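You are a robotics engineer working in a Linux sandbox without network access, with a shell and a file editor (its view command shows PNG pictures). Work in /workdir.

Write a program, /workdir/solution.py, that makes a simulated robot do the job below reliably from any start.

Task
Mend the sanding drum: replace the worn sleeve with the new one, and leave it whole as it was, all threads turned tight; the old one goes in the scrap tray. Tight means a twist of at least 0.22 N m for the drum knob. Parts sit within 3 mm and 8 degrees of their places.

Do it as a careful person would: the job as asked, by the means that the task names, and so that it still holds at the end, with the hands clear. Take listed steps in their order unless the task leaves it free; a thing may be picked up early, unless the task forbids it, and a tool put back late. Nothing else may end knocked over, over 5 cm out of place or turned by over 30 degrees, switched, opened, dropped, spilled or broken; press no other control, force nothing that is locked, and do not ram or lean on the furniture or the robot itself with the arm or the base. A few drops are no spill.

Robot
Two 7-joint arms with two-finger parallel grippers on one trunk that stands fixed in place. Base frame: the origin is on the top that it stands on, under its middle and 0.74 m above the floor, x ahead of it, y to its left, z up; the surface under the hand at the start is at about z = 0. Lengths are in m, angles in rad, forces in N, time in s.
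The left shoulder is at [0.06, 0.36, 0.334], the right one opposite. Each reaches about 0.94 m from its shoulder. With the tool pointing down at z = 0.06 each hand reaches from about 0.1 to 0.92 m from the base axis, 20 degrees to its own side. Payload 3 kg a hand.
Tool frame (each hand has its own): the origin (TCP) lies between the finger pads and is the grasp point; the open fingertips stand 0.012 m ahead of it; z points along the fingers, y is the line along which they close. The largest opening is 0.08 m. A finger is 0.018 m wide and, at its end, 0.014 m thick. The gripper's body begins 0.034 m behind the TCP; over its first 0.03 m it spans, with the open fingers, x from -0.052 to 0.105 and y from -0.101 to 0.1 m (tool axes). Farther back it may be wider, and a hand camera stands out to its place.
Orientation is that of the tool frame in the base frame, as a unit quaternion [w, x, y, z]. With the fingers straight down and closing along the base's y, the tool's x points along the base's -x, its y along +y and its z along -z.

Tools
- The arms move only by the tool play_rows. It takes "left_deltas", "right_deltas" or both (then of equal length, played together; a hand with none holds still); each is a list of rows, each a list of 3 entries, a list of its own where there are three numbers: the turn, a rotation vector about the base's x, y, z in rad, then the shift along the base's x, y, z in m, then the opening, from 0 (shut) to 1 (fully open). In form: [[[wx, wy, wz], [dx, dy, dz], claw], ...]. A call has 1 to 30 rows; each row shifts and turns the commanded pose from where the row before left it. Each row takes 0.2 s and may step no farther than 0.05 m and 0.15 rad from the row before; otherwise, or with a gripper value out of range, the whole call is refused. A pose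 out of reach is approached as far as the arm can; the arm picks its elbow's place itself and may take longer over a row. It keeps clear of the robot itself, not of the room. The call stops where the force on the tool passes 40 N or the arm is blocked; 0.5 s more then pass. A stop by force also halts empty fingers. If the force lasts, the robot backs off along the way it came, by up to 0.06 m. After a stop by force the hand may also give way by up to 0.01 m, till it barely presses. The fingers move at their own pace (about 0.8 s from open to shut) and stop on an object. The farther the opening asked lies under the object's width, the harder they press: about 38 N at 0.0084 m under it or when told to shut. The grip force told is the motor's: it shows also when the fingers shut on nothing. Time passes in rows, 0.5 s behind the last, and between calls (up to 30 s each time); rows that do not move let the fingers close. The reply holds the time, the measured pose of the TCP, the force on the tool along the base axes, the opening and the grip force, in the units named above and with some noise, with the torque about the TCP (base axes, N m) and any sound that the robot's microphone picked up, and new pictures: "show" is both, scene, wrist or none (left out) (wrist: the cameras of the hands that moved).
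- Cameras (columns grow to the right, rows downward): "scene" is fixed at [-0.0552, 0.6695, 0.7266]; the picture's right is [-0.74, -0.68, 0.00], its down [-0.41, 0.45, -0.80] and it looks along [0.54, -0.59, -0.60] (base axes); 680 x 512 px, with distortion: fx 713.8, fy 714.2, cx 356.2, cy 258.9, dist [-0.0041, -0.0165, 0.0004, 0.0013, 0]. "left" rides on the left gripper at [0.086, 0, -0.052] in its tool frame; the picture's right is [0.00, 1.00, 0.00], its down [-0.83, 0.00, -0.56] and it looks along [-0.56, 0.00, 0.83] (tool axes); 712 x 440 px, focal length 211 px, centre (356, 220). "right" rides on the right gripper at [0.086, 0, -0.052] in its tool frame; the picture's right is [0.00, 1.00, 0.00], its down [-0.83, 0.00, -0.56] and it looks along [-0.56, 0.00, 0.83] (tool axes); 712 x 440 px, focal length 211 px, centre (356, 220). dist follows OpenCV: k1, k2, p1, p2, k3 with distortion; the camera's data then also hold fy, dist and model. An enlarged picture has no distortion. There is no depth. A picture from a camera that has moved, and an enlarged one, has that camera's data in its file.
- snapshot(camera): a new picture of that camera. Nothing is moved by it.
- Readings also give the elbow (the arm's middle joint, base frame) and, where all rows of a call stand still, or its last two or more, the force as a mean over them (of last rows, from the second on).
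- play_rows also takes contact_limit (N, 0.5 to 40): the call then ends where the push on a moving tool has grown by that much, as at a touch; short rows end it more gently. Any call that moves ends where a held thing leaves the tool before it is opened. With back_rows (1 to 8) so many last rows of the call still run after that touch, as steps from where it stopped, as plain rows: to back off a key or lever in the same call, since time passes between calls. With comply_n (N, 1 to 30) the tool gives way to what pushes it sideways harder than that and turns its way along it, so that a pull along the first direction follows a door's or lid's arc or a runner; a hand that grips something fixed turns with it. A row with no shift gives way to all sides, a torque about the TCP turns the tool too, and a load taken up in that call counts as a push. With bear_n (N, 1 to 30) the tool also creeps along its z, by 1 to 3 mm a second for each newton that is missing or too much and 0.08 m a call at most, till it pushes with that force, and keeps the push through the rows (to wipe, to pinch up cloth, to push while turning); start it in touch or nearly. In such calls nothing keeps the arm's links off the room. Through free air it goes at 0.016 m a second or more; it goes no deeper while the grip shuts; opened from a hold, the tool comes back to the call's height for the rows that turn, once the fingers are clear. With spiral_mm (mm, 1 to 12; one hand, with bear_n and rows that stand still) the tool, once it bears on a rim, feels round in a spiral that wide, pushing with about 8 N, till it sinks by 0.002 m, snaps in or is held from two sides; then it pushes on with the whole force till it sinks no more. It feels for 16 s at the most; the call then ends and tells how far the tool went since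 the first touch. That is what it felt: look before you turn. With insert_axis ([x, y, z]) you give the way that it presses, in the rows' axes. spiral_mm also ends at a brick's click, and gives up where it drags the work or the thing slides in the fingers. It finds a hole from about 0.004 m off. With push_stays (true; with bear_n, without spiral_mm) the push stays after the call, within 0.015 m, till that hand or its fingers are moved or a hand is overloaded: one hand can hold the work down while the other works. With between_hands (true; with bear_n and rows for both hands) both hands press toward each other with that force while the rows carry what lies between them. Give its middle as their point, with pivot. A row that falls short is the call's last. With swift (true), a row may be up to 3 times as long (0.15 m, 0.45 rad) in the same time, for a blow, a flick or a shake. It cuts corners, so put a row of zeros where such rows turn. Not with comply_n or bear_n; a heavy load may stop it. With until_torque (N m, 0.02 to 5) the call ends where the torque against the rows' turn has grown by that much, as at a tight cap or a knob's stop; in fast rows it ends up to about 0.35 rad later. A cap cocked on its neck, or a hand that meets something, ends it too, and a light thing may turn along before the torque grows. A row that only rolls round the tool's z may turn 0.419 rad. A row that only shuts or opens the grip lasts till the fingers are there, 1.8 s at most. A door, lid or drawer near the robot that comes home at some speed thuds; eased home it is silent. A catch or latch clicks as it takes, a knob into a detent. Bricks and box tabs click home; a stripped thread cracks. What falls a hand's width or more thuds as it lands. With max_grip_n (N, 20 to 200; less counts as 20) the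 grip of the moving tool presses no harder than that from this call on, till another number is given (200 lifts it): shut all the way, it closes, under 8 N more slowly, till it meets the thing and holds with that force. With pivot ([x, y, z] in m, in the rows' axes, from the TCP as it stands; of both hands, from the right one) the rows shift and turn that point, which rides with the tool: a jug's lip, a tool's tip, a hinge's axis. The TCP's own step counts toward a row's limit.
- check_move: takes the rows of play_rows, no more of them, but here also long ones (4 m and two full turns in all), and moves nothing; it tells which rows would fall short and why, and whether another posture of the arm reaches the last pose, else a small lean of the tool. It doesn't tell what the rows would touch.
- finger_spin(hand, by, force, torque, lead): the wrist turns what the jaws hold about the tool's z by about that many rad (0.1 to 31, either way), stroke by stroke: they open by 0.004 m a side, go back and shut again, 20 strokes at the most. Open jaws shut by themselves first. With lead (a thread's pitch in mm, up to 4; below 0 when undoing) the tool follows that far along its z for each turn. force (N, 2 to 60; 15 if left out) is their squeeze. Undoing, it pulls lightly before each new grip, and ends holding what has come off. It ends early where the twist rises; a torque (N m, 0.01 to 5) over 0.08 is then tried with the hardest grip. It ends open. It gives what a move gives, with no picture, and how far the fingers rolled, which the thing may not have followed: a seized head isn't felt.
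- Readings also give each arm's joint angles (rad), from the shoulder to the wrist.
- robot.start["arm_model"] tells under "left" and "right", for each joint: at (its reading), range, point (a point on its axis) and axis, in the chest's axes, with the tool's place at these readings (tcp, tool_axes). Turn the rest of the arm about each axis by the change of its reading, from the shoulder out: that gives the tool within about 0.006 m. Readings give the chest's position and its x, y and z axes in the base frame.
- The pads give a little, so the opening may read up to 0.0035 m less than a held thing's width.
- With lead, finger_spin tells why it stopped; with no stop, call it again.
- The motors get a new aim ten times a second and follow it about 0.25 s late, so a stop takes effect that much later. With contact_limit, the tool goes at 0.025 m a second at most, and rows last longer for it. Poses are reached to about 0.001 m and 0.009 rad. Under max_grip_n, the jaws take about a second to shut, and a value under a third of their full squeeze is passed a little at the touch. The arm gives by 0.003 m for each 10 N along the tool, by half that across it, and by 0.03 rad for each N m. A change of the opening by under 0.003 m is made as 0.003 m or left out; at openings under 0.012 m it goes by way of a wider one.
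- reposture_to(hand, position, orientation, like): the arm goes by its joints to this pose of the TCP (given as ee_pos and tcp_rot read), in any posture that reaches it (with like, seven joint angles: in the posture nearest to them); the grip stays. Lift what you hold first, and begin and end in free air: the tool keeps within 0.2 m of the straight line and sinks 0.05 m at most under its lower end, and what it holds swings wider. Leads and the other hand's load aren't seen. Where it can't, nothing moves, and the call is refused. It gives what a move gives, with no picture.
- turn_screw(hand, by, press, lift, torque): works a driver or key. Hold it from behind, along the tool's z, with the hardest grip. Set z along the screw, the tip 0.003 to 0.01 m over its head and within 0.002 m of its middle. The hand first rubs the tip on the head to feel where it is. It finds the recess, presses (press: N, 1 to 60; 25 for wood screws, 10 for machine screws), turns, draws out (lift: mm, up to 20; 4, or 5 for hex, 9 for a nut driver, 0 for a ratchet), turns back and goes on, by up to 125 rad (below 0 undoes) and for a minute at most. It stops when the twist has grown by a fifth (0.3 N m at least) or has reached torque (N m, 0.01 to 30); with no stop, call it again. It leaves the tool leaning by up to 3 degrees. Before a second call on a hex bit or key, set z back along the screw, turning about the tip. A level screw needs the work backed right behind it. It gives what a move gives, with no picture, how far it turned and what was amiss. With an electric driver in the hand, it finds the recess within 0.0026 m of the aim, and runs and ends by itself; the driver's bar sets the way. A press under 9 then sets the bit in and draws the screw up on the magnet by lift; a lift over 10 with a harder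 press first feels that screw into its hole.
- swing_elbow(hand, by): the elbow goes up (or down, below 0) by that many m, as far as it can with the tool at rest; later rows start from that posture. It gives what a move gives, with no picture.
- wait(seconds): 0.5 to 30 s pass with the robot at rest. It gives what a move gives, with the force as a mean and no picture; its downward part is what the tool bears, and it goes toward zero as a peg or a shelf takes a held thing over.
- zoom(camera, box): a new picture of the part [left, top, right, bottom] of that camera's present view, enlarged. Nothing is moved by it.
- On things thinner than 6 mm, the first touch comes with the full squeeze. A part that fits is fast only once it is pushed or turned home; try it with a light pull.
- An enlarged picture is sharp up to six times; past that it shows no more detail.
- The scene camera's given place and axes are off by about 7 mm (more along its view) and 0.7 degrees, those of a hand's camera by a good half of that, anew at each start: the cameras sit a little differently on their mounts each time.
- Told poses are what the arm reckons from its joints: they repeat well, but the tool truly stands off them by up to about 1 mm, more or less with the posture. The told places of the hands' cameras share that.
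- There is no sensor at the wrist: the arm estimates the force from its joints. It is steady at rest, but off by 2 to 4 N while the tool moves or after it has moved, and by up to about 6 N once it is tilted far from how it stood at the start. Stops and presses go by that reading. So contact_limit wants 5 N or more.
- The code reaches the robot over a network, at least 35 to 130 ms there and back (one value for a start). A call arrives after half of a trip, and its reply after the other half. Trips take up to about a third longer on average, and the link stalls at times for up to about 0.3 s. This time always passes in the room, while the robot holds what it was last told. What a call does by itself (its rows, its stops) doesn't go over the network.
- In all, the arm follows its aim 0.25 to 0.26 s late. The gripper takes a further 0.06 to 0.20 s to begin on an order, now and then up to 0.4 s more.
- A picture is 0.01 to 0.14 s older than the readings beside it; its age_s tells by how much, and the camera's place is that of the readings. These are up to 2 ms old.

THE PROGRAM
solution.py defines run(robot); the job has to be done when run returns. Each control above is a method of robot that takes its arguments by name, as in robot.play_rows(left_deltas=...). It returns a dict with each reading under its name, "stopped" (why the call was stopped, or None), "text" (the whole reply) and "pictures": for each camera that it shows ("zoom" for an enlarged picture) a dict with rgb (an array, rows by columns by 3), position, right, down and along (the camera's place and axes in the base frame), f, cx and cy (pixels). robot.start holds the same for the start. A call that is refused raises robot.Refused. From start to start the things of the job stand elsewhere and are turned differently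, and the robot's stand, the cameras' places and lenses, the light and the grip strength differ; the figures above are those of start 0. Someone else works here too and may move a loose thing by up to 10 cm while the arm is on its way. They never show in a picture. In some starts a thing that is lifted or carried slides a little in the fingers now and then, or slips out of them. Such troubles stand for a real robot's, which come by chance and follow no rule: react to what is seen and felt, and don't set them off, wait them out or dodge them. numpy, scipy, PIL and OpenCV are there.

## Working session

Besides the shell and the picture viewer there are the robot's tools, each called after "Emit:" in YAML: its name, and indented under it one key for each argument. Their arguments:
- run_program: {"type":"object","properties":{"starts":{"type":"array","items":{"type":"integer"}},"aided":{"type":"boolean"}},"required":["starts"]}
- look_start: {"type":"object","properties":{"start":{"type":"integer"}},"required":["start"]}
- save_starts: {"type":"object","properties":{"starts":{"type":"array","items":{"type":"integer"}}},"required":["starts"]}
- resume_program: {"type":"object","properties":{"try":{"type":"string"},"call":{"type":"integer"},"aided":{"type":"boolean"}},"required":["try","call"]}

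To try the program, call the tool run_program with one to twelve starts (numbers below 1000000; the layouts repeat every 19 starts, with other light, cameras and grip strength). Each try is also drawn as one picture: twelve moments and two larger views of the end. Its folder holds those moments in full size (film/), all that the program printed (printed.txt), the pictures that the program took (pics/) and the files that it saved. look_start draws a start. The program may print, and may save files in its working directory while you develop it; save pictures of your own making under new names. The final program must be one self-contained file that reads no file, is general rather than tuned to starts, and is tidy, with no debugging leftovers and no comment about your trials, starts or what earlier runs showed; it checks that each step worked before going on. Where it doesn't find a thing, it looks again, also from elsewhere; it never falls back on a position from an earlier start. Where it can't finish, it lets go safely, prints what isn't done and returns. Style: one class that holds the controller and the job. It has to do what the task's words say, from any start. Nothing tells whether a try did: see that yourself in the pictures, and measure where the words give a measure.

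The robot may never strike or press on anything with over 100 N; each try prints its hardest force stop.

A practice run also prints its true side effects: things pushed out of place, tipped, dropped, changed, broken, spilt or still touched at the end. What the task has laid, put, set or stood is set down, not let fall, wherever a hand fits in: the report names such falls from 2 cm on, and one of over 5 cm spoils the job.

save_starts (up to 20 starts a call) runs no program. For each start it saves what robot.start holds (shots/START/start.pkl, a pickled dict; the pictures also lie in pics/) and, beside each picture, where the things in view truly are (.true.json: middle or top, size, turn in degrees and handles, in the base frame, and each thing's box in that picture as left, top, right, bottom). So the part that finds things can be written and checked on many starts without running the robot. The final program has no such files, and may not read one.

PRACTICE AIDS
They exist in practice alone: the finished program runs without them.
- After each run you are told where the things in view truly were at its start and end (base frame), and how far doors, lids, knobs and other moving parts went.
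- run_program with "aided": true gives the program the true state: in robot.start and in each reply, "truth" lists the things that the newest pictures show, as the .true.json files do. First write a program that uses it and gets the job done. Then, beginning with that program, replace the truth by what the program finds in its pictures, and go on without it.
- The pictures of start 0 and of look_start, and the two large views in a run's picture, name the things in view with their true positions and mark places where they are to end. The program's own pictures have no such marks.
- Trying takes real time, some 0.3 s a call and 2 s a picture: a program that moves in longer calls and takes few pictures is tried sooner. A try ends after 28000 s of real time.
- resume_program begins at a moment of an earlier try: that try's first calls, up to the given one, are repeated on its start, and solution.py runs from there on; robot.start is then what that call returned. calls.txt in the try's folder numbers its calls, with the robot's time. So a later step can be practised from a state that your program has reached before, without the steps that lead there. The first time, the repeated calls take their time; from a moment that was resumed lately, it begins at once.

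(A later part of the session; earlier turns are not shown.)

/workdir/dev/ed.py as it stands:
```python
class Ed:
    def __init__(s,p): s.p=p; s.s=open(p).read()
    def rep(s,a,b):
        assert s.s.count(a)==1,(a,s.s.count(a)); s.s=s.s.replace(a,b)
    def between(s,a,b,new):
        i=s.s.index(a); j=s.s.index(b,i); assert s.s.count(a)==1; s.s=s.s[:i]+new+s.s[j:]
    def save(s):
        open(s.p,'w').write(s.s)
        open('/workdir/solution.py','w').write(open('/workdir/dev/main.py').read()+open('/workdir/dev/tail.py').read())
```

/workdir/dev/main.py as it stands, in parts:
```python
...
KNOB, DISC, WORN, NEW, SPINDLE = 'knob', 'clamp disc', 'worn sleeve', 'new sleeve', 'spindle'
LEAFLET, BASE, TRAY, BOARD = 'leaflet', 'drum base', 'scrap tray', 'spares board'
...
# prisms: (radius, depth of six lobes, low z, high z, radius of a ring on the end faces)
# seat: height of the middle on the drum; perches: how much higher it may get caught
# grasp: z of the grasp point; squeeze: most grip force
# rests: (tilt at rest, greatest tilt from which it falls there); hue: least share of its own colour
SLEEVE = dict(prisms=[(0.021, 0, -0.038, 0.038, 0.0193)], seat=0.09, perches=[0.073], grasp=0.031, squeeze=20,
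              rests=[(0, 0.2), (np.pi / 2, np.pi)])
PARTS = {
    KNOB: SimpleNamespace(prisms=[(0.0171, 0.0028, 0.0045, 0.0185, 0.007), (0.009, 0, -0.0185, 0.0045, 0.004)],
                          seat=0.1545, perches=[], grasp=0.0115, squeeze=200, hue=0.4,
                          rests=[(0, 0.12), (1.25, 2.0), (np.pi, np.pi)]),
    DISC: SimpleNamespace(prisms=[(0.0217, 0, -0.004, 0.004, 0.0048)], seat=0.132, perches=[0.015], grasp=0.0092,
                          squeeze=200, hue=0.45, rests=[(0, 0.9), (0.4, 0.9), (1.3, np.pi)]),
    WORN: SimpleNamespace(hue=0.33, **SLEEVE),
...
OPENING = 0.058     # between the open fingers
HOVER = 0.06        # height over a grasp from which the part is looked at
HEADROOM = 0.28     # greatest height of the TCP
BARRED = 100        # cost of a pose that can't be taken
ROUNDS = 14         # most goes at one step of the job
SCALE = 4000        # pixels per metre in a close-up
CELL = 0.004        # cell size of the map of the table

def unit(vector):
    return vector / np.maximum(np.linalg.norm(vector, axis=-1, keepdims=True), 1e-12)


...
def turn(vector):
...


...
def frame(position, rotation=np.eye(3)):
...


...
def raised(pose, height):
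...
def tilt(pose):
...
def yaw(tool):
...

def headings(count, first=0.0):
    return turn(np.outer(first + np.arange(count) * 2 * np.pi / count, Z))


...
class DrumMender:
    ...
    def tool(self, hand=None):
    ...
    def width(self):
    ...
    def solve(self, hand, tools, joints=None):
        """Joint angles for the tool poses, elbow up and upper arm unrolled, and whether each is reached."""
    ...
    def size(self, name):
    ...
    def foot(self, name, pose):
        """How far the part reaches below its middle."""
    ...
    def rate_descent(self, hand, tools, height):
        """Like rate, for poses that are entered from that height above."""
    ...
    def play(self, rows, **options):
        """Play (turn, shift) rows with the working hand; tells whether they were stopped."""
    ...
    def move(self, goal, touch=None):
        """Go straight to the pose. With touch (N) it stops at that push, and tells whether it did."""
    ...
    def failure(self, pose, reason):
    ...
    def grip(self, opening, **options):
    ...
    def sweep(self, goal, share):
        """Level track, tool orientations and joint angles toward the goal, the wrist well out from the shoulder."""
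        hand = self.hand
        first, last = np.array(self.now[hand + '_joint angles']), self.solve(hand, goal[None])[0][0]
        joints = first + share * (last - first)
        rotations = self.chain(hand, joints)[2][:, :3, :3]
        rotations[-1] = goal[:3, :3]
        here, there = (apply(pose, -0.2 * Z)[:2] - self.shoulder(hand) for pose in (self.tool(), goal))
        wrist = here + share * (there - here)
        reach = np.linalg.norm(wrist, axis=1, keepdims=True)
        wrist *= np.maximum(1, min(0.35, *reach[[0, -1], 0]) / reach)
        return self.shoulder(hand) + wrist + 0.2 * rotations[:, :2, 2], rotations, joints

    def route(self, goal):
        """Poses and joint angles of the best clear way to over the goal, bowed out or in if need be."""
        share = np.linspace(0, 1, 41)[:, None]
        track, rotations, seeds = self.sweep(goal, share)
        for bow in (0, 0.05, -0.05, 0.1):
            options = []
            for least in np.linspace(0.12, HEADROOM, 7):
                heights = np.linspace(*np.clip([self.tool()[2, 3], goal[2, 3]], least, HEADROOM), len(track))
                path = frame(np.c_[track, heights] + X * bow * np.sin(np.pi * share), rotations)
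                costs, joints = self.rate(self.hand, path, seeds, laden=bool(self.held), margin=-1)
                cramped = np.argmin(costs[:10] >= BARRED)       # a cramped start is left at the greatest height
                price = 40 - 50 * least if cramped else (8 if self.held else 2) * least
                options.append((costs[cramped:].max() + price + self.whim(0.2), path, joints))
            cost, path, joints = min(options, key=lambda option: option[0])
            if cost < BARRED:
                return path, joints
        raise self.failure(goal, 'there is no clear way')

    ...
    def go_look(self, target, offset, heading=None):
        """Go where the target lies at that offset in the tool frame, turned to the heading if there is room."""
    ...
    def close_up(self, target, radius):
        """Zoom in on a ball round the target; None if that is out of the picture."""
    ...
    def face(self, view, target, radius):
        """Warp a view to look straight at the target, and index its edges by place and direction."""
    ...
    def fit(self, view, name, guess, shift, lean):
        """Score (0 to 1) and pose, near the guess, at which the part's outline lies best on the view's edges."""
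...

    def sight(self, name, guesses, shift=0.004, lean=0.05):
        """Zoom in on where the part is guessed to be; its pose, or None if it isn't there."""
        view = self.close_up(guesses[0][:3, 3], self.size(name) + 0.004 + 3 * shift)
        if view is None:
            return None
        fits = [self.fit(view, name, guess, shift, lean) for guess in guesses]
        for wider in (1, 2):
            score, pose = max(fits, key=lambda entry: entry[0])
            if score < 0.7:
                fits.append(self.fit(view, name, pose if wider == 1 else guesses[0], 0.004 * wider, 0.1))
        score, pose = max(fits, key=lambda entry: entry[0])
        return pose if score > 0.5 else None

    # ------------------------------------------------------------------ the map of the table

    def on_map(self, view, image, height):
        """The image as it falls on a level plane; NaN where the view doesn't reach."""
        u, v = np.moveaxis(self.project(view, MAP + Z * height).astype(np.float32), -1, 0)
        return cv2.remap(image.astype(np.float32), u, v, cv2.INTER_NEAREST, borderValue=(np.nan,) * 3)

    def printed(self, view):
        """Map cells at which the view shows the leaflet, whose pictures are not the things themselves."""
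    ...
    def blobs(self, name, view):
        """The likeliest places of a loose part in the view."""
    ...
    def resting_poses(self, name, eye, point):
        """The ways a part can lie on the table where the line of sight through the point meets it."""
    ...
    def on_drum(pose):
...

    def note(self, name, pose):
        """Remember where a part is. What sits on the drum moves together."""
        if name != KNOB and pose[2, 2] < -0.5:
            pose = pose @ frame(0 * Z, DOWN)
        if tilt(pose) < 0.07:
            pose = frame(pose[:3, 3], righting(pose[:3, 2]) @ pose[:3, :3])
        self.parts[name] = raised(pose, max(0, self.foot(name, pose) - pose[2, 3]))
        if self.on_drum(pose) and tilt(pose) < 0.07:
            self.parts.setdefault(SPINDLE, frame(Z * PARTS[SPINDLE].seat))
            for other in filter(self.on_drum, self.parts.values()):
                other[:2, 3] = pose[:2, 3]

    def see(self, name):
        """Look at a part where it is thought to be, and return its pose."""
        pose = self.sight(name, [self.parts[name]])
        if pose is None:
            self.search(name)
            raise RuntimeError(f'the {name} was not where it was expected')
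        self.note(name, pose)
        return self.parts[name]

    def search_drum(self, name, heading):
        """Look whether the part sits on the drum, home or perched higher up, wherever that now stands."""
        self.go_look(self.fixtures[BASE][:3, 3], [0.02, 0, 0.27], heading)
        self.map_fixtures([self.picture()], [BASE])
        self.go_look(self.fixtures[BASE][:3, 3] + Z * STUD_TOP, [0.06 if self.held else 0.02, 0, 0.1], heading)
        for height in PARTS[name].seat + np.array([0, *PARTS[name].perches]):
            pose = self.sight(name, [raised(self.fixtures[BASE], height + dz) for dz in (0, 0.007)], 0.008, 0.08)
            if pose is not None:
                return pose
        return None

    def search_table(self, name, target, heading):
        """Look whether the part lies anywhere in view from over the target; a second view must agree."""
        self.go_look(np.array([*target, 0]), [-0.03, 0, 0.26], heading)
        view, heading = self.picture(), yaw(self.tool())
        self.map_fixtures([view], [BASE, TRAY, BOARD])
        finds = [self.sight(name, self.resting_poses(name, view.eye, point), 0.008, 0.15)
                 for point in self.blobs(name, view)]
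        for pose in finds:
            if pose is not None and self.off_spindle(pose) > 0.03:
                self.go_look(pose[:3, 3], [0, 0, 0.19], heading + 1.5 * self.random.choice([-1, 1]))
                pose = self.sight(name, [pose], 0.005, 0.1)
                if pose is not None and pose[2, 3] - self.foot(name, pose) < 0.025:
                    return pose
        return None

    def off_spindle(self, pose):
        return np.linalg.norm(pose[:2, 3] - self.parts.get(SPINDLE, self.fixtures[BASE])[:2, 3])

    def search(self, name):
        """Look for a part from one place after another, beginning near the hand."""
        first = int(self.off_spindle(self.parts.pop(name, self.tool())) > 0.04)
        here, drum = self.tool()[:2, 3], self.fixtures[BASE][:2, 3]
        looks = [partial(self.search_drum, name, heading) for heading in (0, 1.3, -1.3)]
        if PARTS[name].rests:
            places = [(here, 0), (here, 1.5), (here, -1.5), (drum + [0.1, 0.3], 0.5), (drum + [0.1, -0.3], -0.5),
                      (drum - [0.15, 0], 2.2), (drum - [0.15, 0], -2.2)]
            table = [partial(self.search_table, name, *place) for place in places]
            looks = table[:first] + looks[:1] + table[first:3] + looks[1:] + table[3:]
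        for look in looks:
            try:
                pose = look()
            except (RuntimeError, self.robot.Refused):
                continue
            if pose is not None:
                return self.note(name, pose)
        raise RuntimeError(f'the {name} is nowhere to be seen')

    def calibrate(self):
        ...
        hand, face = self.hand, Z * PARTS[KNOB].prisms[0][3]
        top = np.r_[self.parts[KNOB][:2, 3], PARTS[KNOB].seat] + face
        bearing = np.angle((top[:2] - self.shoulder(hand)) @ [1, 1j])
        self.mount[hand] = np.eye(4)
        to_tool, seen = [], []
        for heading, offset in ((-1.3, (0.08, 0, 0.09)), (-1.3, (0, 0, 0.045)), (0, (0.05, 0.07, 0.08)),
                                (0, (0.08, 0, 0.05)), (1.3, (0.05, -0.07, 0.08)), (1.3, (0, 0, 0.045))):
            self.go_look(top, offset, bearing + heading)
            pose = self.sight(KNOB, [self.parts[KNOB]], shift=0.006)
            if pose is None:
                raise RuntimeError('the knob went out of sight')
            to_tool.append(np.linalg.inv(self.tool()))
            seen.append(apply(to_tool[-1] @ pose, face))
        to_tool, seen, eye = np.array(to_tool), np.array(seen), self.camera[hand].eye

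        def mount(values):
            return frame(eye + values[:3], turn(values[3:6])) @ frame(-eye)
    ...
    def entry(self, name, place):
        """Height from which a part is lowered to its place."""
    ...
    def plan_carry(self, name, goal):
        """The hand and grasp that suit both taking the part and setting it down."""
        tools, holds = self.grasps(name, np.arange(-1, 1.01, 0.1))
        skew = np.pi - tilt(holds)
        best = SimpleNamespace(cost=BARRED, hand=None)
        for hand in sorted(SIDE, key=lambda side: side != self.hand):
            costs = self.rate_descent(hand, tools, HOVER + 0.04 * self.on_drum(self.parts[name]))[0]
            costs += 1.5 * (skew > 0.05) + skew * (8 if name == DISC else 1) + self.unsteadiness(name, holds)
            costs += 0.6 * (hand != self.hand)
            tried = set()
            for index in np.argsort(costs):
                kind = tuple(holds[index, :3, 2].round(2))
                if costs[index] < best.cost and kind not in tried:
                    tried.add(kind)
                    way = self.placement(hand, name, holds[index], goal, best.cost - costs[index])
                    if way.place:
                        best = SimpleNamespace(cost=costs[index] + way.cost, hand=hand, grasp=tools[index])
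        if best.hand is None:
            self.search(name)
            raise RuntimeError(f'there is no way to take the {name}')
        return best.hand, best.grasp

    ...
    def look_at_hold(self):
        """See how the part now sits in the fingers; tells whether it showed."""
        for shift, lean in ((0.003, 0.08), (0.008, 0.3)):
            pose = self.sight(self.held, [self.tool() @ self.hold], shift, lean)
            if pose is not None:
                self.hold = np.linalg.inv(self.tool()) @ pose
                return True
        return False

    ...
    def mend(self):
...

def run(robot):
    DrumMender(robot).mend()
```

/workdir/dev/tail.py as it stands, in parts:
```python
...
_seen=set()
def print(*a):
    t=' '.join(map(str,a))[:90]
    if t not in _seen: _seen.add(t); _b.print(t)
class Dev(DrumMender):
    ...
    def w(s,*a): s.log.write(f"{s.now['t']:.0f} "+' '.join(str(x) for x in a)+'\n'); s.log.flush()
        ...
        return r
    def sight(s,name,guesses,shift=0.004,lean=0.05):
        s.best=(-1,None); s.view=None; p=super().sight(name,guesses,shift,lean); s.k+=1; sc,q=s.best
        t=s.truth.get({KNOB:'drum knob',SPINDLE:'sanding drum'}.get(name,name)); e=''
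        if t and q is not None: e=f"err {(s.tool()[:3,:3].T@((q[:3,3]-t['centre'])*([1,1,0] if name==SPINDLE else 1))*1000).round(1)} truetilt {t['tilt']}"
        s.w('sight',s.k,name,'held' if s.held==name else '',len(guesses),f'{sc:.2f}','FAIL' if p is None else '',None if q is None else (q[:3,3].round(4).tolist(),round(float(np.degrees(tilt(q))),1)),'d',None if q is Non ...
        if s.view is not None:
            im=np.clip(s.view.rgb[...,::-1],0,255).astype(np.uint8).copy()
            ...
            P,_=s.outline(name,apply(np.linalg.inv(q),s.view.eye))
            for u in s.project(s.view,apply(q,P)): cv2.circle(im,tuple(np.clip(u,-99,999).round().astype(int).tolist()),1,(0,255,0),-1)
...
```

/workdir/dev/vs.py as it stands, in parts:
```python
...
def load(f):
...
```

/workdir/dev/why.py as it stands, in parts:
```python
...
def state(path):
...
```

View /tmp/v.png

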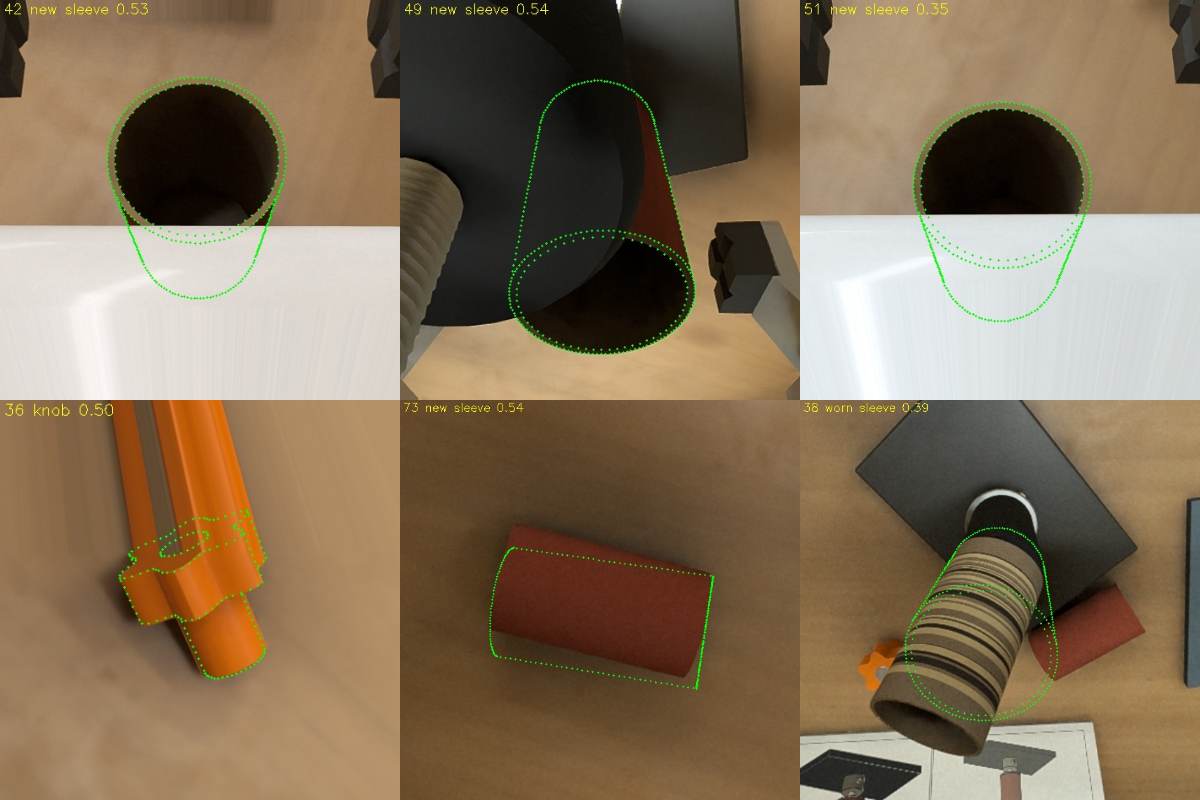

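```bash
cd /workdir; cat > /tmp/e.py <<'EOF'
import sys; sys.path.insert(0,'dev')
from ed import Ed
e=Ed('dev/main.py')
e.rep("# seat: height of the middle on the drum; perches: how much higher it may get caught\n",
      "# seat: height of the middle on the drum; perches: (offset, height, tilt) at which it may get caught there\n")
e.rep("""SLEEVE = dict(prisms=[(0.021, 0, -0.038, 0.038, 0.0193)], seat=0.09, perches=[0.073], grasp=0.031, squeeze=20,
              rests=[(0, 0.2), (np.pi / 2, np.pi)])""","""SLEEVE = dict(prisms=[(0.021, 0, -0.038, 0.038, 0.0193)], seat=0.09, grasp=0.031, squeeze=20,
              perches=[(0, 0.163, 0), (0.01, 0.159, 0.25), (0.022, 0.154, 0.55)], rests=[(0, 0.2), (np.pi / 2, np.pi)])""")
e.rep("""seat=0.132, perches=[0.015], grasp=0.0092,
                          squeeze=200, hue=0.45, rests=[(0, 0.9), (0.4, 0.9), (1.3, np.pi)]),""","""seat=0.132, perches=[(0, 0.149, 0)],
                          grasp=0.0092, squeeze=200, hue=0.45, rests=[(0, 0.9), (0.4, 0.9), (1.3, np.pi)]),""")
e.rep("SCALE = 4000 ","SURE = 0.6          # share of a part's outline that has to show\nSCALE = 4000 ")
e.between("    def sight(self","    # ------------------------------------------------------------------ the map",'''    def best_fit(self, name, guesses, shift, lean):
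        """Zoom in on where the part is guessed to be; score and pose of the best fit there."""
        view = self.close_up(guesses[0][:3, 3], self.size(name) + 0.004 + 3 * shift)
        if view is None:
            return 0, None
        fits = [self.fit(view, name, guess, shift, lean) for guess in guesses]
        for wider in (1, 2):
            score, pose = max(fits, key=first)
            if score < 0.7:
                fits.append(self.fit(view, name, pose if wider == 1 else guesses[0], 0.004 * wider, 0.1))
        return max(fits, key=first)

    def sight(self, name, guess, shift=0.004, lean=0.05):
        """The part's pose near the guess, or None if it isn't there."""
        score, pose = self.best_fit(name, [guess], shift, lean)
        return pose if score > SURE else None

''')
e.rep("BARRED = 100 ","BARRED = 100 ")
e.rep("def unit(vector):","def first(entry):\n    return entry[0]\n\n\ndef unit(vector):")
e.s=e.s.replace("key=lambda entry: entry[0]","key=first").replace("key=lambda option: option[0]","key=first")
e.rep("def headings(count, first=0.0):\n    return turn(np.outer(first + np.arange","def headings(count, start=0.0):\n    return turn(np.outer(start + np.arange")
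e.rep("""        first, last = np.array(self.now[hand + '_joint angles']), self.solve(hand, goal[None])[0][0]
        joints = first + share * (last - first)
""","""        joints = (1 - share) * self.now[hand + '_joint angles'] + share * self.solve(hand, goal[None])[0]
""")
e.rep("""        pose = self.sight(name, [self.parts[name]])
        if pose is None:
            self.search(name)
            raise RuntimeError(f'the {name} was not where it was expected')
""","""        pose = self.sight(name, self.parts[name])
        if pose is None:
            error = self.failure(self.tool(), f'the {name} was not where it was expected')
            self.search(name)
            raise error
""")
e.between("        for height in PARTS[name].seat + np.array","    def search_table",'''        base = self.fixtures[BASE]
        home = [raised(base, PARTS[name].seat + lift) for lift in (0, 0.007)]
        perched = [base @ frame(0 * Z, way) @ frame([offset, 0, height], turn(Y * lean))
                   for offset, height, lean in PARTS[name].perches for way in headings(10 if lean else 1)]
        score, pose = max((self.best_fit(name, guesses, 0.008, 0.1) for guesses in (home, perched) if guesses), key=first)
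        return pose if score > SURE else None

''')
e.between("        finds = [self.sight(name, self.resting_poses","    def off_spindle",'''        fits = [self.best_fit(name, self.resting_poses(name, view.eye, point), 0.008, 0.15)
                for point in self.blobs(name, view)]
        for score, pose in sorted(fits, key=first, reverse=True):
            if score > SURE - 0.1 and self.off_spindle(pose) > 0.03:
                self.go_look(pose[:3, 3], [0, 0, 0.19], heading + 1.5 * self.random.choice([-1, 1]))
                pose = self.sight(name, pose, 0.005, 0.1)
                if pose is not None and pose[2, 3] - self.foot(name, pose) < 0.025:
                    return pose
        return None

''')
e.rep("first = int(self.off_spindle","away = int(self.off_spindle")
e.rep("looks = table[:first] + looks[:1] + table[first:3] + looks[1:] + table[3:]","looks = table[:away] + looks[:1] + table[away:3] + looks[1:] + table[3:]")
e.rep("self.sight(KNOB, [self.parts[KNOB]], shift=0.006)","self.sight(KNOB, self.parts[KNOB], shift=0.006)")
e.rep("self.sight(self.held, [self.tool() @ self.hold], shift, lean)","self.sight(self.held, self.tool() @ self.hold, shift, lean)")
e.rep("costs = self.rate_descent(hand, tools, HOVER + 0.04 * self.on_drum(self.parts[name]))[0]","costs = self.rate_descent(hand, tools, HOVER + 0.04 * self.seated(name))[0]")
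e.rep("""    def note(self, name, pose):""","""    def seated(self, name):
        return abs(self.parts[name][2, 3] - PARTS[name].seat) < 0.01

    def note(self, name, pose):""")
e.save()
t=Ed('dev/tail.py')
t.rep("""    def sight(s,name,guesses,shift=0.004,lean=0.05):
        s.best=(-1,None); s.view=None; p=super().sight(name,guesses,shift,lean); s.k+=1; sc,q=s.best""","""    def best_fit(s,name,guesses,shift,lean):
        s.best=(-1,None); s.view=None; p=super().best_fit(name,guesses,shift,lean); s.k+=1; sc,q=s.best""")
t.rep("'FAIL' if p is None else ''","'FAIL' if sc<=SURE else ''")
t.rep("def run(robot):\n    Dev(robot).mend()","""class Drop(Dev):
    RATE=0.5
    def take(s,name,hand,grasp):
        super().take(name,hand,grasp)
        if not hasattr(s,'rng'): s.rng=np.random.default_rng(int(s.robot.start['pictures']['scene']['rgb'].sum())); s.count={}
        s.due=None
    def put(s,goal):
        key=(s.held,goal); n=s.count.get(key,0); s.count[key]=n+1
        s.due=None
        if n<2 and s.rng.random()<s.RATE/(1+2*n):
            if s.rng.random()<0.65:
                h=min(s.rng.uniform(0.035,0.13),0.28-s.tool()[2,3]); s.move(raised(s.tool(),h)); s.let_go()
            s.due=int(s.rng.integers(1,3))
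        try: return super().put(goal)
        finally: s.due=None
    def follow(s,path,joints):
        super().follow(path,joints)
        if getattr(s,'due',None) and s.held:
            s.due-=1
            if not s.due: s.let_go()
    def let_go(s):
        name,s.held=s.held,None; s.due=None; s.w('DROP',name,s.tool()[:3,3].round(3))
        s.claw[s.hand]=(s.width()+0.012)/0.08; d=s.rng.normal(0,0.004,3)*(X+Y)
        s.play([(0*Z,d)]*3); s.grip(OPENING); raise RuntimeError(f'test drop {name}')
def run(robot):
    (Drop if DROPS else Dev)(robot).mend()
DROPS=True""")
open('dev/tail.py','w').write(t.s); e.save()
EOF
python3 /tmp/e.py; awk 'length>120{print FILENAME": "FNR": "length}' dev/main.py; python3 -m pyflakes dev/main.py 2>&1 | head; cat > dev/t1.py <<'EOF'
import sys; sys.path.insert(0,'dev'); from why import *; from scipy.spatial import cKDTree
m=state('runs/031_start3006/state0.pkl'); name=WORN
for k in (38,52+1,71):
    c=pickle.load(open(f'runs/031_start3006/s{k:03d}.pkl','rb')); v=SimpleNamespace(rgb=cv2.imdecode(c['rgb'],1)[...,::-1].astype(np.float32),lens=c['lens'],eye=c['eye'])
    base=raised(c['guesses'][0],-c['guesses'][0][2,3])
    m.close_up=lambda t,r: m.face(v,t,r)
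    g=[base @ frame(0 * Z, way) @ frame([offset, 0, height], turn(Y * lean)) for offset, height, lean in PARTS[name].perches for way in headings(10 if lean else 1)]
    t0=time.time(); sc,p=m.best_fit(name,g,0.008,0.1); print(sc,p[:3,3].round(4),np.degrees(tilt(p)),c['truth']['centre'],time.time()-t0)
    m.note(WORN,p); h,gr=m.plan_carry(WORN,TRAY); print(h,gr[:3,3].round(3),np.pi-tilt(gr),yaw(gr))
EOF
python3 dev/t1.py
```

```text
dev/main.py: 698: 122
python3.13: No module named pyflakes
0.7984602782752757 [0.2901 0.1263 0.1542] 33.036843909212 [0.291, 0.127, 0.154] 6.295817136764526
left [0.304 0.116 0.18 ] 0.5999999999999996 -0.6331858558292015
0.8003080317967092 [0.2903 0.1258 0.1544] 33.67617004016412 [0.291, 0.126, 0.154] 5.683273077011108
left [0.304 0.115 0.18 ] 0.5999999999999996 -0.6490952569467742
0.8057505243838097 [0.2757 0.1621 0.1543] 32.50797298941887 [0.277, 0.162, 0.154] 7.602199554443359
right [0.279 0.178 0.18 ] 0.0999999999999992 -1.7646922847249835
```

```bash
cd /workdir; cat > /tmp/e.py <<'EOF'
import sys; sys.path.insert(0,'dev')
from ed import Ed
e=Ed('dev/main.py')
e.rep("""        score, pose = max((self.best_fit(name, guesses, 0.008, 0.1) for guesses in (home, perched) if guesses), key=first)
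""","""        fits = [self.best_fit(name, guesses, 0.008, 0.1) for guesses in (home, perched) if guesses]
        score, pose = max(fits, key=first)
""")
e.save()
t=Ed('dev/tail.py')
t.rep("    if t not in _seen: _seen.add(t); _b.print(t)","    if t not in _seen and not t.startswith('Setback'): _seen.add(t); _b.print(t)")
open('dev/tail.py','w').write(t.s); e.save()
EOF
python3 /tmp/e.py; cat > dev/sb.py <<'EOF'
import sys,glob,re
S={'the ':'','was not where it was expected':'notwhere','something is in the way to':'blocked','slipped out of fingers':'SLIP','test drop':'DROP','clamp ':'',' sleeve':'','there is ':'','is nowhere to be seen':'NOWHERE'}
for d in sorted(glob.glob(f'runs/{sys.argv[1]}*')):
    o=[]
    for l in open(d+'/log.txt'):
        m=re.search(r"SETBACK \w+\(.(.*).\) (\d+)",l)
        if m:
            t=m[1]
            for a,b in S.items(): t=t.replace(a,b)
            o.append(f'{m[2]}:{t[:40]}')
    print(d[5:],'; '.join(o))
EOF
```

```text
(no output)
```

Emit:
run_program:
  starts: [3013,3014,3015,3016,3017,3018,3019,3020,3021,3022,3023,3025]
  aided: true

```text
start 3013: the program ran to its end; ended at 1621 s after 754 calls; force stops 0; side effects: none; picture: runs/032_start3013/film.png
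truly, at the start (base frame, m): sanding drum middle [0.369, -0.077, 0.075], turned -58.0 degrees; new sleeve middle [0.366, 0.093, 0.021], turned -157.0 degrees; clamp disc middle [0.369, -0.077, 0.132], turned -58.0 degrees; drum knob middle [0.369, -0.077, 0.154], turned -58.0 degrees; worn sleeve middle [0.369, -0.077, 0.09], turned -58.0 degrees; scrap tray top [0.296, -0.313, 0.004], turned 78.0 degrees; scrap tray middle [0.296, -0.313, 0.018], turned -102.0 degrees; leaflet middle [0.6, -0.007, 0.133], turned -90.0 degrees
truly, at the end (base frame, m): sanding drum middle [0.369, -0.077, 0.075], turned -58.0 degrees; new sleeve middle [0.368, -0.077, 0.09], turned 118.0 degrees; clamp disc middle [0.369, -0.077, 0.132], turned -137.0 degrees; drum knob middle [0.268, 0.071, 0.019], turned -147.0 degrees; worn sleeve middle [0.297, -0.287, 0.042], turned -27.0 degrees; scrap tray top [0.296, -0.313, 0.004], turned 78.0 degrees; scrap tray middle [0.296, -0.313, 0.018], turned -102.0 degrees
Not done: screw the knob tight; check the scrap tray

start 3014: the program ran to its end; ended at 969 s after 405 calls; force stops 0; side effects: none; picture: runs/032_start3014/film.png
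truly, at the start (base frame, m): sanding drum middle [0.235, 0.035, 0.075], turned -73.0 degrees; new sleeve middle [0.341, 0.091, 0.021], turned -127.0 degrees; clamp disc middle [0.235, 0.035, 0.132], turned -73.0 degrees; drum knob middle [0.235, 0.035, 0.154], turned -73.0 degrees; worn sleeve middle [0.235, 0.035, 0.09], turned -73.0 degrees; scrap tray top [0.333, -0.227, 0.004], turned 103.0 degrees; leaflet middle [0.535, 0.069, 0.133], turned -92.0 degrees; spares board middle [0.299, 0.284, 0.012], turned -96.0 degrees; scrap tray middle [0.333, -0.227, 0.018], turned -77.0 degrees
truly, at the end (base frame, m): sanding drum middle [0.234, 0.036, 0.075], turned -73.0 degrees; new sleeve middle [0.332, 0.066, 0.021], turned -123.0 degrees; clamp disc middle [0.243, 0.019, 0.149], turned -147.0 degrees; drum knob middle [0.356, 0.15, 0.017], turned 96.0 degrees; worn sleeve middle [0.234, 0.036, 0.09], turned -73.0 degrees; scrap tray top [0.333, -0.227, 0.004], turned 103.0 degrees; spares board middle [0.299, 0.284, 0.012], turned -96.0 degrees
Not done: put the worn sleeve in the scrap tray; fit the new sleeve; fit the clamp disc; s

start 3015: the program ran to its end; ended at 2728 s after 1409 calls; force stops 0; side effects: none; picture: runs/032_start3015/film.png
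truly, at the start (base frame, m): sanding drum middle [0.301, 0.018, 0.075], turned -25.0 degrees; new sleeve middle [0.349, 0.24, 0.047], turned -120.0 degrees; clamp disc middle [0.301, 0.018, 0.132], turned -25.0 degrees; drum knob middle [0.301, 0.018, 0.154], turned -25.0 degrees; worn sleeve middle [0.301, 0.018, 0.09], turned -25.0 degrees; scrap tray top [0.309, -0.229, 0.004], turned 54.0 degrees; leaflet middle [0.568, 0.064, 0.133], turned -84.0 degrees; spares board middle [0.339, 0.286, 0.012], turned -98.0 degrees; scrap tray middle [0.309, -0.229, 0.018], turned -126.0 degrees
truly, at the end (base frame, m): sanding drum middle [0.3, 0.017, 0.075], turned -25.0 degrees; new sleeve middle [0.3, 0.017, 0.09], turned -171.0 degrees; clamp disc middle [0.3, 0.017, 0.132], turned 119.0 degrees; drum knob middle [0.238, 0.116, 0.026], turned 156.0 degrees; worn sleeve middle [0.308, -0.231, 0.042], turned -165.0 degrees; scrap tray top [0.309, -0.23, 0.004], turned 54.0 degrees; spares board middle [0.339, 0.287, 0.012], turned -98.0 degrees
Not done: screw the knob tight; check the scrap tray

start 3016: the program ran to its end; ended at 1555 s after 656 calls; force stops 0; side effects: drum worn was dropped, not set down; picture: runs/032_start3016/film.png
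truly, at the start (base frame, m): sanding drum middle [0.328, -0.018, 0.075], turned -74.0 degrees; new sleeve middle [0.331, 0.235, 0.047], turned -171.0 degrees; clamp disc middle [0.328, -0.018, 0.132], turned -74.0 degrees; drum knob middle [0.328, -0.018, 0.154], turned -74.0 degrees; worn sleeve middle [0.328, -0.018, 0.09], turned -74.0 degrees; scrap tray top [0.341, -0.225, 0.004], turned 68.0 degrees; scrap tray middle [0.341, -0.225, 0.018], turned -112.0 degrees; leaflet middle [0.608, 0.035, 0.133], turned -87.0 degrees; spares board middle [0.343, 0.28, 0.012], turned -86.0 degrees
truly, at the end (base frame, m): sanding drum middle [0.327, -0.018, 0.075], turned -75.0 degrees; new sleeve middle [0.327, -0.019, 0.09], turned -126.0 degrees; clamp disc middle [0.328, -0.018, 0.132], turned -116.0 degrees; drum knob middle [0.42, 0.13, 0.019], turned -59.0 degrees; worn sleeve middle [0.331, -0.204, 0.042], turned -89.0 degrees; scrap tray top [0.341, -0.225, 0.004], turned 68.0 degrees
Not done: screw the knob tight; check the scrap tray

start 3017: the program ran to its end; ended at 875 s after 396 calls; force stops 0; side effects: none; picture: runs/032_start3017/film.png
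truly, at the start (base frame, m): sanding drum middle [0.33, 0.008, 0.075], turned -121.0 degrees; new sleeve middle [0.319, 0.213, 0.047], turned 20.0 degrees; clamp disc middle [0.33, 0.008, 0.132], turned -121.0 degrees; drum knob middle [0.33, 0.008, 0.154], turned -121.0 degrees; worn sleeve middle [0.33, 0.008, 0.09], turned -121.0 degrees; scrap tray top [0.331, -0.22, 0.004], turned 76.0 degrees; scrap tray middle [0.331, -0.22, 0.018], turned -104.0 degrees; leaflet middle [0.58, 0.082, 0.133], turned -88.0 degrees; spares board middle [0.312, 0.268, 0.012], turned -91.0 degrees
truly, at the end (base frame, m): sanding drum middle [0.33, 0.006, 0.075], turned -121.0 degrees; new sleeve middle [0.33, 0.006, 0.09], turned -48.0 degrees; clamp disc middle [0.33, 0.006, 0.132], turned 143.0 degrees; drum knob middle [0.33, 0.006, 0.154], turned -159.0 degrees; worn sleeve middle [0.333, -0.224, 0.042], turned -53.0 degrees; scrap tray top [0.332, -0.221, 0.004], turned 76.0 degrees
The drum is mended.

start 3018: the program ran to its end; ended at 1446 s after 623 calls; force stops 0; side effects: none; picture: runs/032_start3018/film.png
truly, at the start (base frame, m): sanding drum middle [0.247, 0.098, 0.075], turned -116.0 degrees; new sleeve middle [0.334, 0.298, 0.047], turned -174.0 degrees; clamp disc middle [0.247, 0.098, 0.132], turned -116.0 degrees; drum knob middle [0.247, 0.098, 0.154], turned -116.0 degrees; worn sleeve middle [0.247, 0.098, 0.09], turned -116.0 degrees; scrap tray top [0.373, -0.211, 0.004], turned 81.0 degrees; leaflet middle [0.593, 0.181, 0.133], turned -76.0 degrees; spares board middle [0.327, 0.31, 0.012], turned -85.0 degrees; scrap tray middle [0.373, -0.211, 0.018], turned -99.0 degrees
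truly, at the end (base frame, m): sanding drum middle [0.247, 0.096, 0.075], turned -116.0 degrees; new sleeve middle [0.246, 0.096, 0.09], turned -151.0 degrees; clamp disc middle [0.247, 0.096, 0.132], turned -106.0 degrees; drum knob middle [0.389, 0.006, 0.019], turned 27.0 degrees; worn sleeve middle [0.373, -0.211, 0.042], turned -151.0 degrees; scrap tray top [0.373, -0.211, 0.004], turned 81.0 degrees; spares board middle [0.327, 0.31, 0.012], turned -85.0 degrees
Not done: screw the knob tight; check the scrap tray

start 3019: the program ran to its end; ended at 972 s after 447 calls; force stops 0; side effects: none; picture: runs/032_start3019/film.png
truly, at the start (base frame, m): sanding drum middle [0.359, 0.028, 0.075], turned -55.0 degrees; new sleeve middle [0.315, 0.217, 0.047], turned -171.0 degrees; clamp disc middle [0.359, 0.028, 0.132], turned -55.0 degrees; drum knob middle [0.359, 0.028, 0.154], turned -55.0 degrees; worn sleeve middle [0.359, 0.028, 0.09], turned -55.0 degrees; scrap tray top [0.35, -0.241, 0.004], turned 112.0 degrees; spares board middle [0.299, 0.268, 0.012], turned -77.0 degrees; scrap tray middle [0.35, -0.241, 0.018], turned -68.0 degrees; leaflet middle [0.605, 0.048, 0.133], turned -89.0 degrees
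truly, at the end (base frame, m): sanding drum middle [0.36, 0.028, 0.075], turned -55.0 degrees; new sleeve middle [0.36, 0.028, 0.09], turned 9.0 degrees; clamp disc middle [0.36, 0.027, 0.132], turned 120.0 degrees; drum knob middle [0.36, 0.028, 0.154], turned -139.0 degrees; worn sleeve middle [0.349, -0.241, 0.042], turned 8.0 degrees; scrap tray top [0.35, -0.242, 0.004], turned 112.0 degrees
The drum is mended.

start 3020: the program ran to its end; ended at 898 s after 406 calls; force stops 0; side effects: none; picture: runs/032_start3020/film.png
truly, at the start (base frame, m): sanding drum middle [0.423, 0.055, 0.075], turned -65.0 degrees; new sleeve middle [0.359, 0.174, 0.021], turned -176.0 degrees; clamp disc middle [0.423, 0.055, 0.132], turned -65.0 degrees; drum knob middle [0.423, 0.055, 0.154], turned -65.0 degrees; worn sleeve middle [0.423, 0.055, 0.09], turned -65.0 degrees; scrap tray top [0.369, -0.168, 0.004], turned 103.0 degrees; spares board middle [0.35, 0.319, 0.012], turned -88.0 degrees; leaflet middle [0.636, 0.118, 0.133], turned -94.0 degrees; scrap tray middle [0.369, -0.168, 0.018], turned -77.0 degrees
truly, at the end (base frame, m): sanding drum middle [0.422, 0.054, 0.075], turned -65.0 degrees; new sleeve middle [0.422, 0.054, 0.09], turned 153.0 degrees; clamp disc middle [0.422, 0.055, 0.132], turned -165.0 degrees; drum knob middle [0.422, 0.054, 0.154], turned 151.0 degrees; worn sleeve middle [0.373, -0.168, 0.042], turned 143.0 degrees; scrap tray top [0.369, -0.169, 0.004], turned 103.0 degrees; spares board middle [0.35, 0.319, 0.012], turned -88.0 degrees
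The drum is mended.

start 3021: the program ran to its end; ended at 1176 s after 533 calls; force stops 0; side effects: none; picture: runs/032_start3021/film.png
truly, at the start (base frame, m): sanding drum middle [0.337, 0.106, 0.075], turned -105.0 degrees; new sleeve middle [0.43, 0.374, 0.047], turned -113.0 degrees; clamp disc middle [0.337, 0.106, 0.132], turned -105.0 degrees; drum knob middle [0.337, 0.106, 0.154], turned -105.0 degrees; worn sleeve middle [0.337, 0.106, 0.09], turned -105.0 degrees; scrap tray top [0.329, -0.14, 0.004], turned 90.0 degrees; leaflet middle [0.571, -0.002, 0.133], turned -98.0 degrees; scrap tray middle [0.329, -0.14, 0.018], turned -90.0 degrees; spares board middle [0.343, 0.373, 0.012], turned -116.0 degrees
truly, at the end (base frame, m): sanding drum middle [0.336, 0.106, 0.075], turned -105.0 degrees; new sleeve middle [0.336, 0.106, 0.09], turned 30.0 degrees; clamp disc middle [0.336, 0.106, 0.132], turned 59.0 degrees; drum knob middle [0.336, 0.106, 0.154], turned 135.0 degrees; worn sleeve middle [0.333, -0.145, 0.042], turned -92.0 degrees; scrap tray top [0.33, -0.143, 0.004], turned 89.0 degrees; spares board middle [0.343, 0.373, 0.012], turned -116.0 degrees
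The drum is mended.

start 3022: the program ran to its end; ended at 1036 s after 481 calls; force stops 0; side effects: none; picture: runs/032_start3022/film.png
truly, at the start (base frame, m): sanding drum middle [0.311, -0.015, 0.075], turned -76.0 degrees; new sleeve middle [0.333, 0.236, 0.047], turned 69.0 degrees; clamp disc middle [0.311, -0.015, 0.132], turned -76.0 degrees; drum knob middle [0.311, -0.015, 0.154], turned -76.0 degrees; worn sleeve middle [0.311, -0.015, 0.09], turned -76.0 degrees; scrap tray top [0.299, -0.303, 0.004], turned 73.0 degrees; leaflet middle [0.541, 0.077, 0.133], turned -99.0 degrees; spares board middle [0.297, 0.246, 0.012], turned -90.0 degrees
truly, at the end (base frame, m): sanding drum middle [0.311, -0.016, 0.075], turned -76.0 degrees; new sleeve middle [0.311, -0.016, 0.09], turned -51.0 degrees; clamp disc middle [0.311, -0.015, 0.132], turned 94.0 degrees; drum knob middle [0.311, -0.016, 0.154], turned -17.0 degrees; worn sleeve middle [0.288, -0.348, 0.025], turned -103.0 degrees; scrap tray top [0.3, -0.303, 0.004], turned 73.0 degrees; scrap tray middle [0.3, -0.303, 0.018], turned -107.0 degrees
The drum is mended.

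start 3023: the program ran to its end; ended at 710 s after 345 calls; force stops 0; side effects: drum worn was dropped, not set down; picture: runs/032_start3023/film.png
truly, at the start (base frame, m): sanding drum middle [0.261, -0.011, 0.075], turned -113.0 degrees; new sleeve middle [0.427, 0.171, 0.021], turned -87.0 degrees; clamp disc middle [0.261, -0.011, 0.132], turned -113.0 degrees; drum knob middle [0.261, -0.011, 0.154], turned -113.0 degrees; worn sleeve middle [0.261, -0.011, 0.09], turned -113.0 degrees; scrap tray top [0.319, -0.254, 0.004], turned 97.0 degrees; leaflet middle [0.551, -0.088, 0.133], turned -88.0 degrees; scrap tray middle [0.319, -0.254, 0.018], turned -83.0 degrees; spares board middle [0.276, 0.224, 0.012], turned -83.0 degrees
truly, at the end (base frame, m): sanding drum middle [0.261, -0.012, 0.075], turned -113.0 degrees; new sleeve middle [0.422, 0.137, 0.021], turned -83.0 degrees; clamp disc middle [0.36, -0.098, 0.004], turned -63.0 degrees; drum knob middle [0.391, 0.082, 0.019], turned 0.0 degrees; worn sleeve middle [0.293, -0.273, 0.042], turned -113.0 degrees; scrap tray top [0.319, -0.254, 0.004], turned 97.0 degrees
Not done: fit the new sleeve; fit the clamp disc; screw the knob tight; check the scrap tr

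start 3025: the program ran to its end; ended at 1004 s after 471 calls; force stops 0; side effects: none; picture: runs/032_start3025/film.png
truly, at the start (base frame, m): sanding drum middle [0.274, 0.143, 0.075], turned -139.0 degrees; new sleeve middle [0.366, 0.205, 0.021], turned 34.0 degrees; clamp disc middle [0.274, 0.143, 0.132], turned -139.0 degrees; drum knob middle [0.274, 0.143, 0.154], turned -139.0 degrees; worn sleeve middle [0.274, 0.143, 0.09], turned -139.0 degrees; scrap tray top [0.353, -0.139, 0.004], turned 68.0 degrees; spares board middle [0.332, 0.362, 0.012], turned -80.0 degrees; leaflet middle [0.575, 0.019, 0.133], turned -86.0 degrees; scrap tray middle [0.353, -0.139, 0.018], turned -112.0 degrees
truly, at the end (base frame, m): sanding drum middle [0.272, 0.142, 0.075], turned -138.0 degrees; new sleeve middle [0.273, 0.142, 0.09], turned 40.0 degrees; clamp disc middle [0.273, 0.142, 0.132], turned -180.0 degrees; drum knob middle [0.272, 0.142, 0.154], turned -115.0 degrees; worn sleeve middle [0.352, -0.141, 0.042], turned -123.0 degrees; scrap tray top [0.353, -0.139, 0.004], turned 68.0 degrees; spares board middle [0.332, 0.362, 0.012], turned -80.0 degrees
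The drum is mended.
```

```bash
cd /workdir; python3 dev/sb.py 032
```

```text
032_start3013 0:DROP worn; 1:worn SLIP; 2:DROP new; 3:knob SLIP; 4:knob SLIP; 5:knob SLIP
032_start3014 0:DROP knob; 1:no clear way; 2:DROP disc; 3:disc NOWHERE; 4:no way to take worn; 5:no way to take worn; 6:no way to take worn; 7:no way to take worn; 8:no way to take worn; 9:no way to take worn; 10:no way to take worn; 11:no way to take worn; 12:no way to take worn; 13:no way to take worn; 14:no way to take worn; 15:no way to take worn; 16:no way to take worn; 17:no way to take worn
032_start3015 0:DROP worn; 1:new notwhere; 2:DROP new; 3:DROP disc; 4:DROP knob; 5:DROP knob; 6:knob NOWHERE; 7:knob NOWHERE; 8:knob NOWHERE; 9:knob NOWHERE; 10:knob NOWHERE; 11:knob NOWHERE; 12:knob NOWHERE; 13:knob NOWHERE; 14:knob NOWHERE; 15:knob NOWHERE; 16:knob NOWHERE; 17:knob NOWHERE
032_start3016 0:DROP knob; 1:DROP worn; 2:DROP new; 3:DROP disc; 4:knob SLIP
032_start3017 0:DROP knob; 1:DROP disc; 2:DROP new
032_start3018 0:DROP knob; 1:new notwhere; 2:DROP new; 3:DROP knob; 4:knob SLIP; 5:knob SLIP
032_start3019 0:DROP disc; 1:DROP new; 2:DROP knob; 3:DROP knob
032_start3020 0:DROP new
032_start3021 0:knob SLIP; 1:DROP disc; 2:DROP worn; 3:DROP worn; 4:disc SLIP; 5:DROP disc; 6:knob SLIP
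032_start3022 0:DROP disc; 1:DROP worn; 2:DROP new; 3:DROP new; 4:no way to take new; 5:DROP disc; 6:DROP knob
032_start3023 0:DROP worn; 1:DROP new; 2:no way to take new; 3:no way to take new; 4:no way to take new; 5:no way to take new; 6:no way to take new; 7:no way to take new; 8:no way to take new; 9:no way to take new; 10:no way to take new; 11:no way to take new; 12:no way to take new; 13:no way to take new; 14:no way to take new
032_start3025 0:DROP new; 1:disc notwhere; 2:DROP disc; 3:disc SLIP
```

```bash
cd /workdir; for s in 3016 3018 3013; do echo == $s; sed -n '/STEP tighten/,$p' runs/032_start$s/log.txt | grep "TAKE\|LOWER\|SETB\|finger\|sight.*knob  1" | grep -v "c play" | awk '/TAKE|SETB|finger|LOWER/{print; p=0} /LOWER/{p=1; next} /sight/&&p{print; p=0}' | cut -c1-150 | head -14; done
```

```text
== 3016
642 TAKE knob left [ 0.18  -0.107  0.03 ] lean 0.1 yaw -1.34
712 LOWER knob table [0.4195 0.1304 0.0485] hold [-1.3 -0.1  7.7] [-0.12 -0.01  0.99]
717 sight 65 knob  1 0.75  ([0.4192, 0.1301, 0.0188], 179.2) d [-0.7  0.3 -0.3] err [-0.3  0.   0.1] truetilt 180
717 TAKE knob left [0.419 0.13  0.027] lean 0.2 yaw 0.1
766 LOWER knob table [0.4196 0.1302 0.0485] hold [-1.4 -0.1  8.4] [-0.22 -0.    0.98]
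772 sight 69 knob  1 0.78  ([0.4195, 0.1302, 0.0191], 179.2) d [-0.1 -0.2  0.3] err [ 0.5 -0.8  0. ] truetilt 180
772 TAKE knob left [0.419 0.13  0.027] lean 0.2 yaw -0.01
825 LOWER knob table [0.4201 0.1302 0.0484] hold [-1.3 -0.3  8. ] [-0.22 -0.    0.98]
830 sight 73 knob  1 0.77  ([0.4197, 0.1303, 0.0189], 179.1) d [-0.5  0.1 -0. ] err [ 0.3 -0.7  0.2] truetilt 180
830 TAKE knob left [0.42  0.13  0.027] lean 0.2 yaw 0.02
878 LOWER knob table [0.4196 0.13   0.0483] hold [-1.5  0.2  7.1] [-0.23  0.    0.97]
884 sight 77 knob  1 0.80  ([0.4198, 0.13, 0.0188], 179.0) d [-0.2 -0.2 -0.5] err [ 0.2 -0.1  0.2] truetilt 180
884 TAKE knob left [0.42  0.13  0.027] lean 0.2 yaw -0.37
940 LOWER knob table [0.4202 0.1297 0.0485] hold [-1.2  0.   7.5] [-0.22  0.    0.97]
== 3018
575 TAKE knob right [ 0.435 -0.085  0.03 ] lean 0.2 yaw 1.24
624 SETBACK RuntimeError('test drop knob') 3
637 TAKE knob right [ 0.436 -0.085  0.03 ] lean 0.2 yaw 1.23
686 LOWER knob table [0.3901 0.0359 0.0488] hold [-2.8 -0.5  8. ] [-0.22 -0.    0.97]
691 sight 65 knob  1 0.77  ([0.3898, 0.0358, 0.0191], 179.3) d [-0.6 -0.4 -0. ] err [ 0.3 -0.1 -0.1] truetilt 180
691 TAKE knob right [0.39  0.036 0.027] lean 0.1 yaw 2.52
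739 SETBACK RuntimeError('the knob slipped out of the fingers') 4
752 TAKE knob right [0.388 0.035 0.028] lean 0.1 yaw 2.47
802 LOWER knob table [0.3902 0.0355 0.0488] hold [-0.7 -0.3  7.5] [-0.12 -0.    0.99]
808 sight 73 knob  1 0.74  ([0.3906, 0.0356, 0.0194], 178.9) d [ 0.5 -0.4  0.3] err [ 0.1  0.6 -0.4] truetilt 180
808 TAKE knob right [0.391 0.035 0.027] lean 0.1 yaw 2.27
860 LOWER knob table [0.3895 0.0359 0.0487] hold [-2.9 -0.3 11.3] [-0.11  0.    0.99]
866 sight 77 knob  1 0.77  ([0.3903, 0.0357, 0.019], 179.2) d [-0.4 -0.8  0.3] err [-0.1 -0.4 -0. ] truetilt 180
866 TAKE knob right [0.39  0.036 0.027] lean 0.1 yaw 2.37
== 3013
810 TAKE knob right [0.271 0.074 0.03 ] lean 0.0 yaw 1.43
849 SETBACK RuntimeError('the knob slipped out of the fingers') 3
860 TAKE knob right [0.482 0.01  0.028] lean 0.1 yaw -0.08
892 LOWER knob table [0.27   0.0735 0.0485] hold [-2.8  1.3  7.5] [ 0.12 -0.03  0.99]
896 sight 80 knob  1 0.77  ([0.2711, 0.0739, 0.02], 178.2) d [1.2 0.5 0.2] err [ 0.9  2.2 -1.1] truetilt 180
896 TAKE knob right [0.271 0.074 0.028] lean 0.1 yaw 0.69
950 SETBACK RuntimeError('the knob slipped out of the fingers') 4
963 TAKE knob right [0.271 0.074 0.029] lean 0.3 yaw 1.25
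1014 LOWER knob table [0.2697 0.0699 0.049 ] hold [-2.3 -0.5  8.6] [-0.32  0.    0.95]
1020 sight 88 knob  1 0.75  ([0.2701, 0.07, 0.0211], 178.4) d [ 0.4 -0.6  1.7] err [ 2.3 -1.6 -1.4] truetilt 180
1020 TAKE knob right [0.27  0.07  0.029] lean 0.2 yaw 1.97
1068 LOWER knob table [0.2695 0.0699 0.0488] hold [-2.4 -0.1  7.5] [-0.22 -0.01  0.97]
1073 sight 92 knob  1 0.74  ([0.2702, 0.0698, 0.0199], 178.5) d [ 0.1 -0.   0.2] err [ 1.5 -1.  -0.6] truetilt 180
1073 TAKE knob right [0.27  0.07  0.028] lean 0.3 yaw 1.68
```

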